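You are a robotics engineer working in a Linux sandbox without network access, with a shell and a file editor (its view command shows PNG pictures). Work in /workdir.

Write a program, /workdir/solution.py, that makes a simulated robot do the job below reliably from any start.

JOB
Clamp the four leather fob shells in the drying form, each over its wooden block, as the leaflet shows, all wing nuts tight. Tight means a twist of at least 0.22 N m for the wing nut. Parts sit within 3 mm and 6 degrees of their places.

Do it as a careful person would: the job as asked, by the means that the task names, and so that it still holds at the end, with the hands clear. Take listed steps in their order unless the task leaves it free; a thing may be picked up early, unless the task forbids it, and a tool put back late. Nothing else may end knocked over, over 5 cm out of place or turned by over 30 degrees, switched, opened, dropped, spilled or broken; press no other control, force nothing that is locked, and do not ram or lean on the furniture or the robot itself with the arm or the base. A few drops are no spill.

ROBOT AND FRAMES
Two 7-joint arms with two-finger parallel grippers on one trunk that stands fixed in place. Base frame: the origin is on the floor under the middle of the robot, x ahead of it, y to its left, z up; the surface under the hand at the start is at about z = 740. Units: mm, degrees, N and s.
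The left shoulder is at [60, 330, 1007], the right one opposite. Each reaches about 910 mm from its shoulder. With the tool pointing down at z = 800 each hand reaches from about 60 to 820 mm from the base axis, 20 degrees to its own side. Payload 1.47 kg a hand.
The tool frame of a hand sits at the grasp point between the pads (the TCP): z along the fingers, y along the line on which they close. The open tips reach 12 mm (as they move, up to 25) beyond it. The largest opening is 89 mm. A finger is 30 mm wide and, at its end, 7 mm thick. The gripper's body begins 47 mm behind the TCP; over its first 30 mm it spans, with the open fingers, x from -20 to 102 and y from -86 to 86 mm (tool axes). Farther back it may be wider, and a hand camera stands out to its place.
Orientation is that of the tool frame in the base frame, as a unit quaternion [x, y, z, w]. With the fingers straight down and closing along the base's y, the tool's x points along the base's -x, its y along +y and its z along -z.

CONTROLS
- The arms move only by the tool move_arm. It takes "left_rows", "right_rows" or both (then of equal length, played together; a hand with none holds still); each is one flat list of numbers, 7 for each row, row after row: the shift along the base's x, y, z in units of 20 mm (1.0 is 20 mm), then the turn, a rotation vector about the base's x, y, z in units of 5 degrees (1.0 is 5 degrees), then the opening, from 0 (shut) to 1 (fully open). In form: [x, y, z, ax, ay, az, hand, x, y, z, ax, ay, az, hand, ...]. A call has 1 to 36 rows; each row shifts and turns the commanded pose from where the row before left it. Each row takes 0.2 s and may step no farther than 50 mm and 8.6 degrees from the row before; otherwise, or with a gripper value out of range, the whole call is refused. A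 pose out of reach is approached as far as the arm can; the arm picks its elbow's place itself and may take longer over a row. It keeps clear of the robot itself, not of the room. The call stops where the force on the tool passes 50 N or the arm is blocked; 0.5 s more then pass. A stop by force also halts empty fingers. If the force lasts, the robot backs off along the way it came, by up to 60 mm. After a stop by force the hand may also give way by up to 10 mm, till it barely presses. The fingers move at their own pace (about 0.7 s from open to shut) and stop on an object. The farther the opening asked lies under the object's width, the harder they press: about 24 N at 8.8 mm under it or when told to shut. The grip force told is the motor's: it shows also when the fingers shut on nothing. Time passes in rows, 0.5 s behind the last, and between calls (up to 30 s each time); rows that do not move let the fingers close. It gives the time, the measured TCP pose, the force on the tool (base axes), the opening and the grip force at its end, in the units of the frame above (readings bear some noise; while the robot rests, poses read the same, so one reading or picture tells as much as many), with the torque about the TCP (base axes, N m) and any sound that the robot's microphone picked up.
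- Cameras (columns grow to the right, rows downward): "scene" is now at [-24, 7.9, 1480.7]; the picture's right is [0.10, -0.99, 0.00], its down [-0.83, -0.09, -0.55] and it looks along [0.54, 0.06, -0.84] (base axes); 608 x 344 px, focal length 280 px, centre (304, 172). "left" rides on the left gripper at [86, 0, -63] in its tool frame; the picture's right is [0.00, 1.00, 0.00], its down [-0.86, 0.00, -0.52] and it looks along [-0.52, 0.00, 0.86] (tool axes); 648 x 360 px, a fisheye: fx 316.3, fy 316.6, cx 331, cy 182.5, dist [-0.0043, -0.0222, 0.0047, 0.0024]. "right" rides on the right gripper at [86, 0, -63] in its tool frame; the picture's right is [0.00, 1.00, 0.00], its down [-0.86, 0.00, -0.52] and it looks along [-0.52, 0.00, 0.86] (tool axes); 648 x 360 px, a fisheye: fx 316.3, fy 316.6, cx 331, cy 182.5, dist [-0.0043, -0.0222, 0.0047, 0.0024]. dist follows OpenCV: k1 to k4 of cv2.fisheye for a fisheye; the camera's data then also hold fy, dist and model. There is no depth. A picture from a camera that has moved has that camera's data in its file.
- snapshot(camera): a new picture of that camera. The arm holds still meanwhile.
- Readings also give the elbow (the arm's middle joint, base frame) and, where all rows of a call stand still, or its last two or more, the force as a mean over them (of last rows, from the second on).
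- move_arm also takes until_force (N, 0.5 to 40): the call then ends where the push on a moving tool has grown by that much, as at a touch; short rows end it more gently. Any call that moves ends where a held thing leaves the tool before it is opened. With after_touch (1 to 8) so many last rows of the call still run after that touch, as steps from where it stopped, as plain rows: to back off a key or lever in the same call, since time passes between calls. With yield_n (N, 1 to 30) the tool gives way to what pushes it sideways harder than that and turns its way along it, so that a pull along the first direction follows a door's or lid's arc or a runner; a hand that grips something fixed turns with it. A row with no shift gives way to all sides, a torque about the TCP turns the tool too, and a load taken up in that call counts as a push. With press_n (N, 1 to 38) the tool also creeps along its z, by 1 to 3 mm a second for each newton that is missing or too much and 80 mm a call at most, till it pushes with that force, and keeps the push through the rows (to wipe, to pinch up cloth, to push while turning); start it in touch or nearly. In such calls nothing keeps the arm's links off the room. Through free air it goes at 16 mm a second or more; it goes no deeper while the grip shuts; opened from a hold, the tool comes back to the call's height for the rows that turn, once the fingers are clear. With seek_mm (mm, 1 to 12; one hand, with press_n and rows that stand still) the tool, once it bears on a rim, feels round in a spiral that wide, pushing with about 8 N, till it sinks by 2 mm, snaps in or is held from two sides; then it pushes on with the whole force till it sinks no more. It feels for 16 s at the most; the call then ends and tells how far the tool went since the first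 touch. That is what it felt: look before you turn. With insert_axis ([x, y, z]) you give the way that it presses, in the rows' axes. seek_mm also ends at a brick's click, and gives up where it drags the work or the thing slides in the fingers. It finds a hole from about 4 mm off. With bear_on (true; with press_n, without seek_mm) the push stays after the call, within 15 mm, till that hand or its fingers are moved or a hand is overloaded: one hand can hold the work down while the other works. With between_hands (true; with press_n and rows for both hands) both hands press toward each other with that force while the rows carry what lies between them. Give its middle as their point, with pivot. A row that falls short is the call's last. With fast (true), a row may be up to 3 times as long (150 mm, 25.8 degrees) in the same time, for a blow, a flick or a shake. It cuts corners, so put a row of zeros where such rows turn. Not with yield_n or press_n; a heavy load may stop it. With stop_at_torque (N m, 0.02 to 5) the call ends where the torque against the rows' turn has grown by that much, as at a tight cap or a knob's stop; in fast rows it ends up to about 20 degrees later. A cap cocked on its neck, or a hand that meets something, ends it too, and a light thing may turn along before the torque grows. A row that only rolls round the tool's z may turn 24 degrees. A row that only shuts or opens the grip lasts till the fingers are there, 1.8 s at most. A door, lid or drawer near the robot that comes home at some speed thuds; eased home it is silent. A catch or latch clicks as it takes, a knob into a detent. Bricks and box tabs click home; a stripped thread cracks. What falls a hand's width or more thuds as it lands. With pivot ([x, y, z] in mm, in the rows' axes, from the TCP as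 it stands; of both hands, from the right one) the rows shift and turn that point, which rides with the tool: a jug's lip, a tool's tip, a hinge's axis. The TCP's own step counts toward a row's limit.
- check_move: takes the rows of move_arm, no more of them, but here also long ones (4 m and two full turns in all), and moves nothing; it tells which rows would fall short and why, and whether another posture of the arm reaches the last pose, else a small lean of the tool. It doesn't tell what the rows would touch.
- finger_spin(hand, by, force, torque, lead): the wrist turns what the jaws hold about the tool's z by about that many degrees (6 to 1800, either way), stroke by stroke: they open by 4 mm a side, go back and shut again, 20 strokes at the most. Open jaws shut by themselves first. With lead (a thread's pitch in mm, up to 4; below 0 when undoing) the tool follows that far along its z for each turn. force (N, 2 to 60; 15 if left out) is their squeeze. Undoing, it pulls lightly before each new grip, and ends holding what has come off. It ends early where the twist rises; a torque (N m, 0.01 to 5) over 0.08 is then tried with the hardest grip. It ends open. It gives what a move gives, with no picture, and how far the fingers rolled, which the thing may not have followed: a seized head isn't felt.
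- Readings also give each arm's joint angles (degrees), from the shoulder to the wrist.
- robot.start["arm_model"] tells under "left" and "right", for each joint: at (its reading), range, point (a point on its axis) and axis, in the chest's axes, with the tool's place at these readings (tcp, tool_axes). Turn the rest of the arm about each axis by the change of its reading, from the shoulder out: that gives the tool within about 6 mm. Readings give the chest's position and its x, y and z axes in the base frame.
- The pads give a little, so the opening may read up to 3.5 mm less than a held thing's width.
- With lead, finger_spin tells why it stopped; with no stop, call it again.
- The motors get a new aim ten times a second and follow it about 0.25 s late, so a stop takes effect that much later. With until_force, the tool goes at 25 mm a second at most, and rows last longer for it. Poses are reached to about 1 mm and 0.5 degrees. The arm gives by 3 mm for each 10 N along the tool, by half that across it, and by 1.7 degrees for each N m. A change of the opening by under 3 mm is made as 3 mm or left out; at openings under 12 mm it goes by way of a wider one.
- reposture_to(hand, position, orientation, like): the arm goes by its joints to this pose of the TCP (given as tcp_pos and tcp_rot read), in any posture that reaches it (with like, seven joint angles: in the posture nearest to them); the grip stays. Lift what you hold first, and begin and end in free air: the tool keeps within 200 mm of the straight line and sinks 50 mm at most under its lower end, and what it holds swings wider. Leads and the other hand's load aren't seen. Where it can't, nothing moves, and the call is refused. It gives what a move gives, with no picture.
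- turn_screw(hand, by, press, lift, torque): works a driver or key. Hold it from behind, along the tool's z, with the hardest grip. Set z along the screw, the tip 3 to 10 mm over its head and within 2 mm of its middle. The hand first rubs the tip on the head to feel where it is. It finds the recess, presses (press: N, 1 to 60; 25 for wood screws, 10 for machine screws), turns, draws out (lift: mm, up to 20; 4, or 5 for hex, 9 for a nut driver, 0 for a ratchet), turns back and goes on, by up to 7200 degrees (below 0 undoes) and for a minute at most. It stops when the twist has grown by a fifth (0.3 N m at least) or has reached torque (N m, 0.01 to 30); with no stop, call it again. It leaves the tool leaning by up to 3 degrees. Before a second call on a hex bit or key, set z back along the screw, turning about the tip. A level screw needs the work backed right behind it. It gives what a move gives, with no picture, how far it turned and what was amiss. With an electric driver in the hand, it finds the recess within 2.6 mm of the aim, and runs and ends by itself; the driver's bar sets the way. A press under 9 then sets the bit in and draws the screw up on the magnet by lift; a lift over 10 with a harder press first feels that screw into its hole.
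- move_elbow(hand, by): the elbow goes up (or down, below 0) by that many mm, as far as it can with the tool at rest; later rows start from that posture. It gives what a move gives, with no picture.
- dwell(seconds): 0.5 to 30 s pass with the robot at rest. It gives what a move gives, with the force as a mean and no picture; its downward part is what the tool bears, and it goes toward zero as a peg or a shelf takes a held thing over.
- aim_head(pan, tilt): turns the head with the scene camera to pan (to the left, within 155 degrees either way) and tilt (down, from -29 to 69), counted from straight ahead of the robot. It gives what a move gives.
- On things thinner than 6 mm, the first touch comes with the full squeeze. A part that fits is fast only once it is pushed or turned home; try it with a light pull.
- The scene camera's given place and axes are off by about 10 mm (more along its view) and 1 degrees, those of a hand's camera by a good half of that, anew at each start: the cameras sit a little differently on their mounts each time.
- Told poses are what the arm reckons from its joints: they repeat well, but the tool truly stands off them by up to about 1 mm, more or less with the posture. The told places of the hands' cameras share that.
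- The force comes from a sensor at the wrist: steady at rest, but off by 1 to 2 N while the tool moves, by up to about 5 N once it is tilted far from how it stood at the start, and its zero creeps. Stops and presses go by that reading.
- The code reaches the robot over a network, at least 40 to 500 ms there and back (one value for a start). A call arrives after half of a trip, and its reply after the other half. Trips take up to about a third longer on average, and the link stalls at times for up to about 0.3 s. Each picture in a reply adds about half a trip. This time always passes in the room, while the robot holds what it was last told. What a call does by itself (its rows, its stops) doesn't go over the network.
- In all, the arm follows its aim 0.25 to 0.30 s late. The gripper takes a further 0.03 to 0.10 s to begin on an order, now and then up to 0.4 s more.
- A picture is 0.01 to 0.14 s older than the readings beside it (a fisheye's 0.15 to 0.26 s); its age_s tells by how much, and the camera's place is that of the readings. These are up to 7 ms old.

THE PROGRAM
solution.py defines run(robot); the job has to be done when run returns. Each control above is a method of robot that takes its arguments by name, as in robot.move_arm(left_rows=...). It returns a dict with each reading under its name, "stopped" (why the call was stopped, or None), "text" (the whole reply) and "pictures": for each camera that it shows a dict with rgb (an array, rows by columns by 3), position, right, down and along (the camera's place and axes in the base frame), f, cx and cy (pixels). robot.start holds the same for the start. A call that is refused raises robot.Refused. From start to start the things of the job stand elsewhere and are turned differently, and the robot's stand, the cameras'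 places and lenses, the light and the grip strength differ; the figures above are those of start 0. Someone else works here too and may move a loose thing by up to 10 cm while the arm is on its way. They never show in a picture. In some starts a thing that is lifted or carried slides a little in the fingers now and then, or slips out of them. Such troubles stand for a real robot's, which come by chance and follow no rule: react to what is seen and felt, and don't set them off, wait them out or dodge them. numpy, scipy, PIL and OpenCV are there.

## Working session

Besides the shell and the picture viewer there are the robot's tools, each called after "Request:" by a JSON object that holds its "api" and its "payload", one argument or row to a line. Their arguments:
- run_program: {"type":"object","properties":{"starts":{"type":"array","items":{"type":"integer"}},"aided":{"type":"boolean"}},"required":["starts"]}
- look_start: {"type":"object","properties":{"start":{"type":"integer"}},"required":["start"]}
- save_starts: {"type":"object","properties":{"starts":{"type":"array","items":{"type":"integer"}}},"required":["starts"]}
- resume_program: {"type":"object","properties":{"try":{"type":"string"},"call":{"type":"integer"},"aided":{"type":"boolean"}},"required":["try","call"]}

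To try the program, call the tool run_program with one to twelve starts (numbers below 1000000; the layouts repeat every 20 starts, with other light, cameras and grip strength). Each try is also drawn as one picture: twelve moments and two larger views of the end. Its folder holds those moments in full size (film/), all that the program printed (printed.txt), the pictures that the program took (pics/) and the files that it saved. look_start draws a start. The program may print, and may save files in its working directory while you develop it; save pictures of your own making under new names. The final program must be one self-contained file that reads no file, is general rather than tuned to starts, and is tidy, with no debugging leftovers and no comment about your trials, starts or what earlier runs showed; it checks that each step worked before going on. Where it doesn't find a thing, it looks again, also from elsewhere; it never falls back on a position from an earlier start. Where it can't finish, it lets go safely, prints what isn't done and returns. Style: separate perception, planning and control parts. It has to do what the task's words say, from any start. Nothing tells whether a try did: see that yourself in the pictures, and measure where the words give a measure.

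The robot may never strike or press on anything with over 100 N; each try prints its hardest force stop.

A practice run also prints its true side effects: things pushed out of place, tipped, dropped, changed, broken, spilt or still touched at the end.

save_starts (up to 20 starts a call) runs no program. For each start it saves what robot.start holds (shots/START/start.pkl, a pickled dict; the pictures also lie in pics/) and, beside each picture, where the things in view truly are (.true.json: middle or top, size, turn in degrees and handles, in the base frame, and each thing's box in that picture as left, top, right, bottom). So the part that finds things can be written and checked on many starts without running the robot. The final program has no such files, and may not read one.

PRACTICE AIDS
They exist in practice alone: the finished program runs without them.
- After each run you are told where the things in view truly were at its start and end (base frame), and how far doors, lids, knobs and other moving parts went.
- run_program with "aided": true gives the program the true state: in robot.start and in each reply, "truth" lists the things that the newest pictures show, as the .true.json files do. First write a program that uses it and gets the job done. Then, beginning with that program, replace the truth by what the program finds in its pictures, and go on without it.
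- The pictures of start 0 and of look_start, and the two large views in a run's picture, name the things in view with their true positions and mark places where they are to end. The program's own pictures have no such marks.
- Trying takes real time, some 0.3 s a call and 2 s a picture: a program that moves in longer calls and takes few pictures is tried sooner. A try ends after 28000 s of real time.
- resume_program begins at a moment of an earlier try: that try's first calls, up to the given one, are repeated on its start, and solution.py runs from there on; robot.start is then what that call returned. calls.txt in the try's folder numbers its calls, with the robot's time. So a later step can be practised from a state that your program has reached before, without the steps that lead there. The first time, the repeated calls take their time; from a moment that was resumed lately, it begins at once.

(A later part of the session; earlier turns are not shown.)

View /workdir/v/sc4.png

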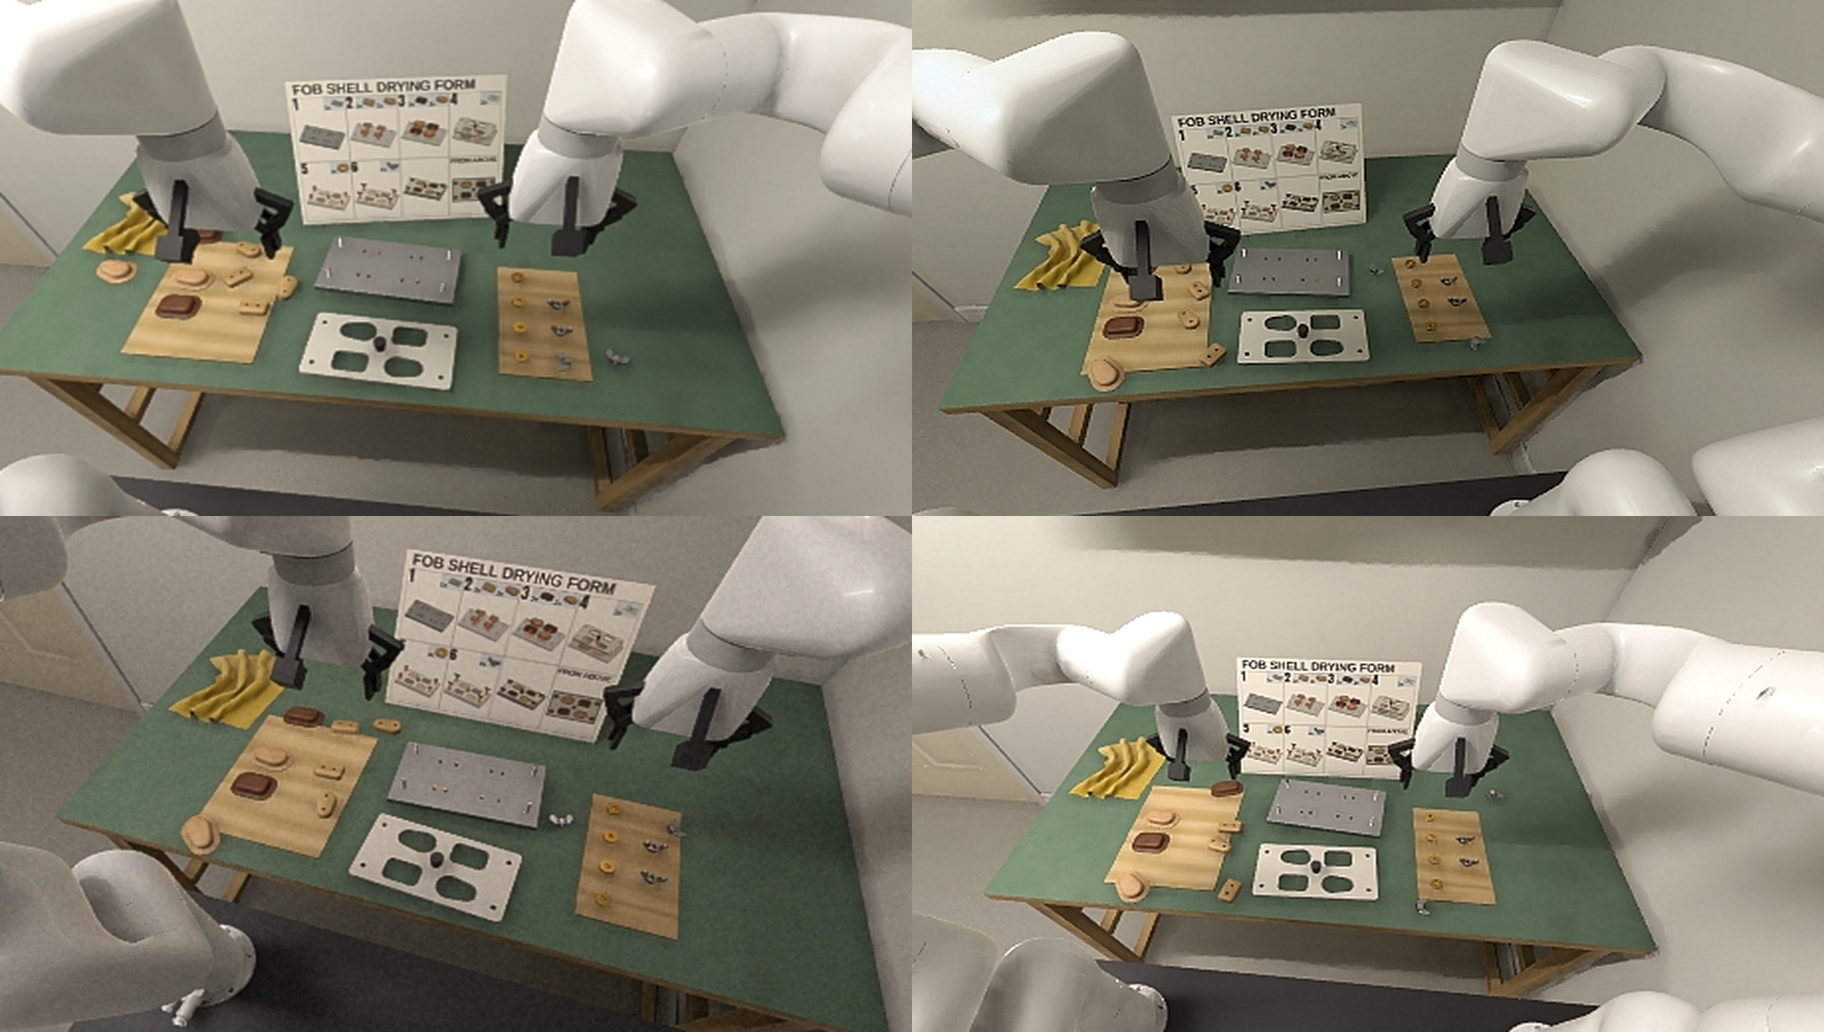

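View /workdir/v/sc8.png

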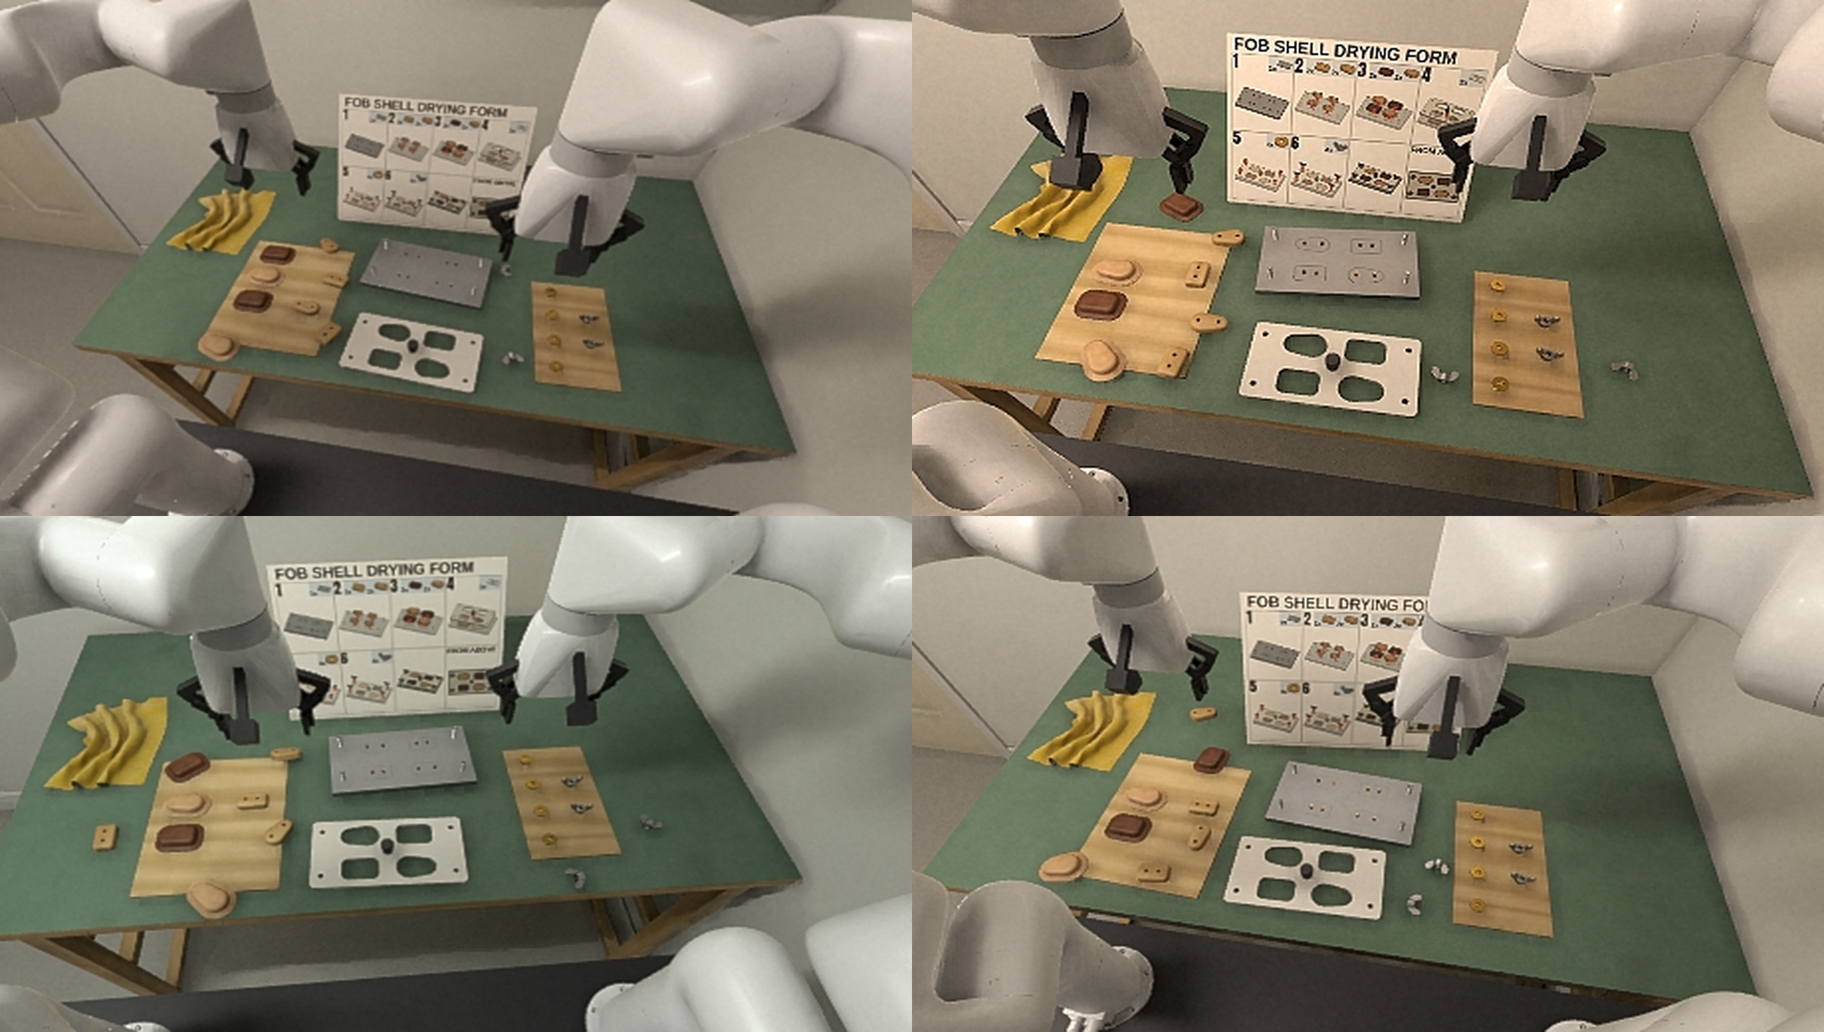

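```bash
cd /workdir; cat > explore_lib.py <<'EOF'
import numpy as np, cv2, pickle
from scipy.spatial.transform import Rotation as Rot
DOWN=np.array([[-1,0,0],[0,1,0],[0,0,-1.]])
def Rz(a): return Rot.from_euler('z',a,degrees=True).as_matrix()
def Ry(a): return Rot.from_euler('y',a,degrees=True).as_matrix()
def Rx(a): return Rot.from_euler('x',a,degrees=True).as_matrix()
class B:
    def __init__(s,robot):
        s.r=robot; s.last=robot.start; s.open={'left':1.,'right':1.}; s.n=0
    def pose(s,h):
        return np.array(s.last[h+'_tcp_pos']),Rot.from_quat(s.last[h+'_tcp_rot']).as_matrix()
    def go(s,h,p=None,R=None,op=None,step=45,**kw):
        p0,R0=s.pose(h)
        p=p0 if p is None else np.array(p,float); R=R0 if R is None else R
        if op is not None: s.open[h]=op
        rv=np.degrees(Rot.from_matrix(R@R0.T).as_rotvec())
        n=int(max(1,np.ceil(np.linalg.norm(p-p0)/step),np.ceil(np.linalg.norm(rv)/8)))
        row=list((p-p0)/n/20)+list(rv/n/5)+[s.open[h]]
        while n>0:
            k=min(n,36); n-=k
            s.last=s.r.move_arm(**{h+'_rows':[float(x) for x in row]*k},**kw)
        q,Q=s.pose(h)
        print('go',h,p.round(1),'err',(q-p).round(1),np.degrees(Rot.from_matrix(Q@R.T).as_rotvec()).round(1),s.last['stopped'],s.last[h+'_ft_force'],s.last[h+'_finger_gap'],s.last[h+'_joint angles'],list(s.last.get('pictures',{})),s.last['time_s'])
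        return s.last
    def snap(s,c,name):
        r=s.r.snapshot(camera=c); p=r['pictures'][c]
        pickle.dump({k:v for k,v in r.items()},open(name+'.pkl','wb'))
        cv2.imwrite(name+'.png',p['rgb'][:,:,::-1]); return r
EOF
cat > build.py <<'EOF'
import sys
open('solution.py','w').write('\n'.join(open(f).read() for f in sys.argv[1:]))
EOF
cat > e1.py <<'EOF'
def run(robot):
    b=B(robot)
    print(robot.start.keys())
    r=b.go('right',[440,-290,900],DOWN); print(r['text']); print(r.keys())
    r=b.snap('right','a_wash'); print(r['text']); print(r.keys())
    b.go('right',[398,-300,815],DOWN); b.snap('right','a_wash2')
    b.go('right',[398,-360,805],DOWN); b.snap('right','a_nut')
    b.go('right',[398,-360,805],Rz(-90)@DOWN); b.snap('right','a_nut2')
    b.go('right',[415,-462,800],DOWN); b.snap('right','a_nutl')
    b.go('right',[415,-462,800],Rz(-90)@DOWN); b.snap('right','a_nutl2')
    b.go('right',[415,-462,800],Rz(80)@DOWN); b.snap('right','a_nutl3')
    b.go('right',[400,-400,950],DOWN)
    b.go('left',[544,-43,860],DOWN); b.snap('left','a_base')
    b.go('left',[544,0,815],DOWN); b.snap('left','a_base2')
    b.go('left',[330,-26,860],DOWN); b.snap('left','a_frame')
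    b.go('left',[400,147,815],DOWN); b.snap('left','a_block')
    b.go('left',[500,190,815],DOWN); b.snap('left','a_block2')
    b.go('left',[430,325,825],DOWN); b.snap('left','a_shell')
    b.go('left',[430,325,825],Rz(90)@DOWN); b.snap('left','a_shell2')
    b.go('left',[430,200,950],DOWN)
    b.go('left',[560,-50,900],Ry(-35)@DOWN); b.snap('left','a_leaf')
    b.go('left',[620,30,880],Ry(-35)@DOWN); b.snap('left','a_leaf1')
    b.go('left',[620,-130,880],Ry(-35)@DOWN); b.snap('left','a_leaf2')
EOF
python3 build.py explore_lib.py e1.py
```

```text
(no output)
```

Request:
{"api": "run_program", "payload": {
  "starts": [0],
  "aided": true
}}

```text
start 0: the program ran to its end; ended at 52 s after 36 calls; force stops 0; side effects: none; picture: runs/002_start0/film.png
truly, at the start (base frame, mm): drying form base middle [544.0, -43.0, 762.0], turned -95.0 degrees; oval form block middle [400.0, 147.0, 751.0], turned 6.0 degrees; square form block middle [275.0, 201.0, 752.0], turned 122.0 degrees; square form block middle [466.0, 210.0, 753.0], turned -88.0 degrees; oval form block middle [531.0, 177.0, 753.0], turned -36.0 degrees; oval leather shell middle [466.0, 325.0, 755.0], turned 90.0 degrees; square leather shell middle [722.0, 248.0, 749.0], turned 117.0 degrees; square leather shell middle [393.0, 325.0, 755.0], turned -90.0 degrees; oval leather shell middle [325.0, 430.0, 749.0], turned -92.0 degrees; clamp frame middle [330.0, -26.0, 759.0], turned -97.0 degrees; brass washer middle [334.0, -290.0, 756.0], turned 90.0 degrees; brass washer middle [398.0, -290.0, 756.0], turned 90.0 degrees; brass washer middle [462.0, -290.0, 756.0], turned 90.0 degrees; brass washer middle [526.0, -290.0, 756.0], turned 90.0 degrees; wing nut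 middle [415.0, -462.0, 748.0], turned 164.0 degrees; wing nut middle [398.0, -360.0, 757.0], turned 82.0 degrees
truly, at the end (base frame, mm): drying form base middle [544.0, -43.0, 762.0], turned -95.0 degrees; oval form block middle [400.0, 147.0, 751.0], turned 6.0 degrees; square form block middle [275.0, 201.0, 752.0], turned 122.0 degrees; square form block middle [466.0, 210.0, 753.0], turned -88.0 degrees; oval form block middle [531.0, 177.0, 753.0], turned -36.0 degrees; square leather shell middle [722.0, 248.0, 749.0], turned 117.0 degrees; square leather shell middle [393.0, 325.0, 755.0], turned -90.0 degrees; oval leather shell middle [325.0, 430.0, 749.0], turned -92.0 degrees; clamp frame middle [330.0, -26.0, 759.0], turned -97.0 degrees; brass washer middle [334.0, -290.0, 756.0], turned 90.0 degrees; brass washer middle [398.0, -290.0, 756.0], turned 90.0 degrees; brass washer middle [462.0, -290.0, 756.0], turned 90.0 degrees; brass washer middle [526.0, -290.0, 756.0], turned 90.0 degrees; wing nut middle [415.0, -462.0, 748.0], turned 164.0 degrees; wing nut middle [398.0, -360.0, 757.0], turned 82.0 degrees; wing nut middle [462.0, -360.0, 757.0], turned 94.0 degrees
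[0.1 0.  0.3] None [0.0, -0.3, -0.1] 88.9 [72.0, -31.9, -82.1, 151.8, -48.2, 44.4, -150.3] [] 5.0
go right [ 398. -360.  805.] err [0.2 0.5 0.4] [-0.   0.3 -0.4] None [0.0, 0.0, 0.2] 88.9 [59.5, -15.1, -67.8, 153.9, -25.1, 34.9, -76.1] [] 8.7
go right [ 415. -462.  800.] err [-0.6  1.3  1.2] [0.2 0.2 0.3] None [-0.1, -0.1, -0.2] 88.9 [70.5, -34.6, -93.3, 143.7, -50.5, 47.0, -164.1] [] 12.3
go right [ 415. -462.  800.] err [ 1.3 -0.1 -0.1] [ 0.2  0.2 -0.2] None [0.2, -0.2, 0.1] 88.9 [75.0, -14.6, -97.8, 146.0, -26.0, 35.0, -91.0] [] 15.9
go right [ 415. -462.  800.] err [-2.8 -0.3  1.2] [ -0.2  -0.3 -55.9] stopped in row 16 (right hand): the arm was blocked; the commanded pose is now the measured one [0.1, -0.3, 0.0] 88.9 [69.8, -60.7, -88.8, 141.9, -70.5, 68.0, -175.8] [] 20.3
go right [ 400. -400.  950.] err [-0.2 -1.3 -0.4] [-0.2  0.2 -0.3] None [0.0, -0.1, -0.1] 88.9 [64.0, -55.1, -59.9, 138.3, -46.0, 81.4, -151.3] [] 22.3
go left [544. -43. 860.] err [0.5 0.9 1.4] [0. 0. 0.] None [0.2, 0.0, 0.2] 88.9 [42.6, 33.1, -6.4, 89.0, 4.1, 58.1, -144.9] [] 25.2
go left [544.   0. 815.] err [-0.6 -0.6 -1.2] [0.  0.1 0. ] None [-0.1, 0.0, 0.0] 88.9 [41.5, 32.5, -8.3, 98.7, 5.9, 49.3, -149.4] [] 27.6
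go left [330. -26. 860.] err [-0.2  0.3  0.5] [ 0.  -0.1  0. ] None [0.1, -0.3, 0.3] 88.9 [54.1, 4.2, -1.2, 131.0, 0.0, 44.8, -127.1] [] 29.9
go left [400. 147. 815.] err [ 0.4 -0.2 -0.9] [-0.1  0.1  0. ] None [0.1, 0.1, 0.1] 88.9 [40.1, 0.2, -11.8, 145.5, 0.3, 34.4, -152.0] [] 32.1
go left [500. 190. 815.] err [-0.1 -0.1  0. ] [0.  0.2 0. ] None [0.0, -0.1, 0.3] 88.9 [36.8, 12.9, -19.2, 129.3, 6.9, 38.9, -167.4] [] 34.0
go left [430. 325. 825.] err [-0.9 -0.6 -0.3] [-0.2 -0.5 -0.2] None [0.3, 0.2, 0.2] 88.9 [27.3, -5.3, -26.9, 148.8, -3.7, 35.5, -176.7] [] 36.1
go left [430. 325. 825.] err [0.8 1.5 0.7] [0.1 0.2 0.2] None [-0.1, 0.0, 0.0] 88.9 [20.9, -4.5, -20.5, 148.0, -2.8, 36.5, -87.1] [] 39.7
go left [430. 200. 950.] err [ 0.1 -0.3  0.8] [0.3 0.2 0. ] None [-0.1, 0.4, -0.3] 88.9 [36.5, -14.0, -16.0, 133.8, -4.7, 60.1, -156.7] [] 43.3
go left [560. -50. 900.] err [ 0.5  1.2 -0.8] [-0.5  0.1 -0.4] None [0.3, -0.4, -0.1] 88.9 [51.8, 21.1, -12.1, 111.5, -42.2, 26.5, -104.0] [] 46.2
go left [620.  30. 880.] err [-0.6 -1.7 -0.3] [ 0.3 -0.2  0.3] None [0.3, -0.1, -0.2] 88.9 [42.6, 23.5, -13.9, 112.6, -42.3, 18.5, -111.1] [] 49.0
go left [ 620. -130.  880.] err [0.5 1.  1.3] [ 0.2 -0.  -0.2] None [0.1, -0.1, 0.3] 88.9 [48.6, 40.2, -6.3, 84.2, -36.0, 35.1, -109.5] [] 51.8
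```

```bash
cd /workdir; ls runs/002_start0 runs/002_start0/pics; head -c 5000 runs/002_start0/printed.txt; head -5 runs/002_start0/calls.txt
cat > mont.py <<'EOF'
import sys
from PIL import Image
out=sys.argv[1]; cols=int(sys.argv[2]); sc=float(sys.argv[3]); fs=sys.argv[4:]
ims=[Image.open(f).convert('RGB') for f in fs]
w=int(max(i.width for i in ims)*sc); h=int(max(i.height for i in ims)*sc)
W=Image.new('RGB',(w*cols,h*((len(ims)+cols-1)//cols)))
for k,i in enumerate(ims): W.paste(i.resize((int(i.width*sc),int(i.height*sc)),Image.LANCZOS),((k%cols)*w,(k//cols)*h))
W.save(out)
EOF
cd runs/002_start0; python3 ../../mont.py ../../v/a.png 2 1.5 a_wash.png a_wash2.png a_nut.png a_nut2.png a_nutl.png a_nutl2.png;  python3 ../../mont.py ../../v/b.png 2 1.5 a_base.png a_base2.png a_frame.png a_block.png a_block2.png a_shell.png; python3 ../../mont.py ../../v/c.png 2 1.5 a_shell2.png a_leaf.png a_leaf1.png a_leaf2.png
```

```text
runs/002_start0:
a_base.pkl
a_base.png
a_base2.pkl
a_base2.png
a_block.pkl
a_block.png
a_block2.pkl
a_block2.png
a_frame.pkl
a_frame.png
a_leaf.pkl
a_leaf.png
a_leaf1.pkl
a_leaf1.png
a_leaf2.pkl
a_leaf2.png
a_nut.pkl
a_nut.png
a_nut2.pkl
a_nut2.png
a_nutl.pkl
a_nutl.png
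a_nutl2.pkl
a_nutl2.png
a_nutl3.pkl
a_nutl3.png
a_shell.pkl
a_shell.png
a_shell2.pkl
a_shell2.png
a_wash.pkl
a_wash.png
a_wash2.pkl
a_wash2.png
calls.txt
film
film.png
pics
printed.txt
solution.py

runs/002_start0/pics:
000_left.json
000_left.png
000_right.json
000_right.png
000_scene.json
000_scene.png
002_right.json
002_right.png
004_right.json
004_right.png
007_right.json
007_right.png
009_right.json
009_right.png
012_right.json
012_right.png
014_right.json
014_right.png
017_right.json
017_right.png
020_left.json
020_left.png
023_left.json
023_left.png
025_left.json
025_left.png
028_left.json
028_left.png
030_left.json
030_left.png
032_left.json
032_left.png
035_left.json
035_left.png
039_left.json
039_left.png
041_left.json
041_left.png
044_left.json
044_left.png
dict_keys(['stopped', 'text', 'time_s', 'left_tcp_pos', 'left_tcp_rot', 'left_ft_force', 'left_ft_torque', 'left_finger_gap', 'left_grip_force', 'left_joint angles', 'left_elbow', 'right_tcp_pos', 'right_tcp_rot', 'right_ft_force', 'right_ft_torque', 'right_finger_gap', 'right_grip_force', 'right_joint angles', 'right_elbow', 'chest position', 'chest axes', 'head pan, tilt', 'truth', 'pictures', 'arm_model'])
go right [ 440. -290.  900.] err [-0.3 -0.2 -0.1] [0.  0.2 0.1] None [0.3, -0.1, -0.3] 88.9 [79.0, -32.9, -68.2, 138.9, -35.5, 60.2, -146.1] [] 1.7
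time_s: 1.7
left_tcp_pos: [433.1, 162.3, 1020.9]
left_tcp_rot: [0.0, 1.0, 0.0, 0.0]
left_ft_force: [-0.1, 0.3, -0.2]
left_ft_torque: [-0.05, -0.03, -0.01]
left_finger_gap: 88.9
left_grip_force: 0.1
left_joint angles: [39.5, -13.7, -13.8, 122.0, -3.5, 71.4, -152.8]
left_elbow: [53.0, 351.9, 1303.9]
right_tcp_pos: [439.7, -290.2, 899.9]
right_tcp_rot: [-0.001, 1.0, 0.0, -0.002]
right_ft_force: [0.3, -0.1, -0.3]
right_ft_torque: [-0.01, 0.02, 0.0]
right_finger_gap: 88.9
right_grip_force: 0.2
right_joint angles: [79.0, -32.9, -68.2, 138.9, -35.5, 60.2, -146.1]
right_elbow: [80.0, -478.9, 1264.1]
right joints allow a turn about the tool's z of: [340.0, -50.0]
chest position: [-0.1, -0.1, 1007.0]
chest axes: [[1.0, 0.0, 0.0], [0.0, 1.0, 0.0], [0.0, 0.0, 1.0]]
head pan, tilt: [5.8, 56.8]
dict_keys(['stopped', 'text', 'time_s', 'left_tcp_pos', 'left_tcp_rot', 'left_ft_force', 'left_ft_torque', 'left_finger_gap', 'left_grip_force', 'left_joint angles', 'left_elbow', 'right_tcp_pos', 'right_tcp_rot', 'right_ft_force', 'right_ft_torque', 'right_finger_gap', 'right_grip_force', 'right_joint angles', 'right_elbow', "right joints allow a turn about the tool's z of", 'chest position', 'chest axes', 'head pan, tilt', 'truth', 'pictures'])
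taken
dict_keys(['stopped', 'text', 'taken', 'truth', 'pictures'])
go right [ 398. -300.  815.] err [0.4 0.2 0.4] [ 0.  -0.3 -0.3] None [-0.1, -0.2, 0.1] 88.9 [78.1, -30.0, -77.1, 152.0, -44.2, 44.4, -142.0] [] 3.5
go right [ 398. -360.  805.] err [-0.4 -0.6 -0.7] [0.1 0.  0.3] None [0.0, -0.3, -0.1] 88.9 [72.0, -31.9, -82.1, 151.8, -48.2, 44.4, -150.3] [] 5.0
go right [ 398. -360.  805.] err [0.2 0.5 0.4] [-0.   0.3 -0.4] None [0.0, 0.0, 0.2] 88.9 [59.5, -15.1, -67.8, 153.9, -25.1, 34.9, -76.1] [] 8.7
go right [ 415. -462.  800.] err [-0.6  1.3  1.2] [0.2 0.2 0.3] None [-0.1, -0.1, -0.2] 88.9 [70.5, -34.6, -93.3, 143.7, -50.5, 47.0, -164.1] [] 12.3
go right [ 415. -462.  800.] err [ 1.3 -0.1 -0.1] [ 0.2  0.2 -0.2] None [0.2, -0.2, 0.1] 88.9 [75.0, -14.6, -97.8, 146.0, -26.0, 35.0, -91.0] [] 15.9
go right [ 415. -462.  800.] err [-2.8 -0.3  1.2] [ -0.2  -0.3 -55.9] stopped in row 16 (right hand): the arm was blocked; the commanded pose is now the measured one [0.1, -0.3, 0.0] 88.9 [69.8, -60.7, -88.8, 141.9, -70.5, 68.0, -175.8] [] 20.3
go right [ 400. -400.  950.] err [-0.2 -1.3 -0.4] [-0.2  0.2 -0.3] None [0.0, -0.1, -0.1] 88.9 [64.0, -55.1, -59.9, 138.3, -46.0, 81.4, -151.3] [] 22.3
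go left [544. -43. 860.] err [0.5 0.9 1.4] [0. 0. 0.] None [0.2, 0.0, 0.2] 88.9 [42.6, 33.1, -6.4, 89.0, 4.1, 58.1, -144.9] [] 25.2
go left [544.   0. 815.] err [-0.6 -0.6 -1.2] [0.  0.1 0. ] None [-0.1, 0.0, 0.0] 88.9 [41.5, 32.5, -8.3, 98.7, 5.9, 49.3, -149.4] [] 27.6
go left [330. -26. 860.] err [-0.2  0.3  0.5] [ 0.  -0.1  0. ] None [0.1, -0.3, 0.3] 88.9 [54.1, 4.2, -1.2, 131.0, 0.0, 44.8, -127.1] [] 29.9
go left [400. 147. 815.] err [ 0.4 -0.2 -0.9] [-0.1  0.1  0. ] None [0.1, 0.1, 0.1] 88.9 [40.1, 0.2, -11.8, 145.5, 0.3, 34.4, -152.0] [] 32.1
go left [500. 190. 815.] err [-0.1 -0.1  0. ] [0.  0.2 0. ] None [0.0, -0.1, 0.3] 88.9 [36.8, 12.9, -19.2, 129.3, 6.9, 38.9, -167.4] [] 34.0
go left [430. 325. 825.] err [-0.9 -0.6 -0.3] [-0.2 -0.5 -0.2] None [0.3, 0.2, 0.2] 88.9 [27.3, -5.3, -26.9, 148.8, -3.7, 35.5, -176.7] [] 36.1
go left [430. 325. 825.] err [0.8 1.5 0.7] [0.1 0.2 0.2] None [-0.1, 0.0, 0.0] 88.9 [20.9, -4.5, -20.5, 148.0, -2.8, 36.5, -87.1] [] 39.7
go left [430. 200. 950.] err [ 0.1 -0.3  0.8] [0.3 0.2 0. ] None [-0.1, 0.4, -0.3] 88.9 [36.5, -14.0, -16.0, 133.8, -4.7, 60.1, -156.7] [] 43.3
go left [560. -50. 900.] err [ 0.5  1.2 -0.8] [-0.5  0.1 -0.4] None [0.3, -0.4, -0.1] 88.9 [51.8, 21.1, -12.1, 111.5, -42.2, 26.5, -104.0] [] 46.2
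go left [620.  30. 880.] err [-0.6 -1.7 -0.3] [ 0.3 -0.2  0.3] None [0.3, -0.1, -0.2] 88.9 [42.6, 23.5, -13.9, 112.6, -42.3, 18.5, -111.1] [] 49.0
go left [ 620. -130.  880.] err [0.5 1.  1.3] [ 0.2 -0.  -0.2] None [0.1, -0.1, 0.3] 88.9 [48.6, 40.2, -6.3, 84.2, -36.0, 35.1, -109.5] [] 51.8
1 1.7 s move_arm
2 1.9 s snapshot
3 3.5 s move_arm
4 3.7 s snapshot
5 5.0 s move_arm
```

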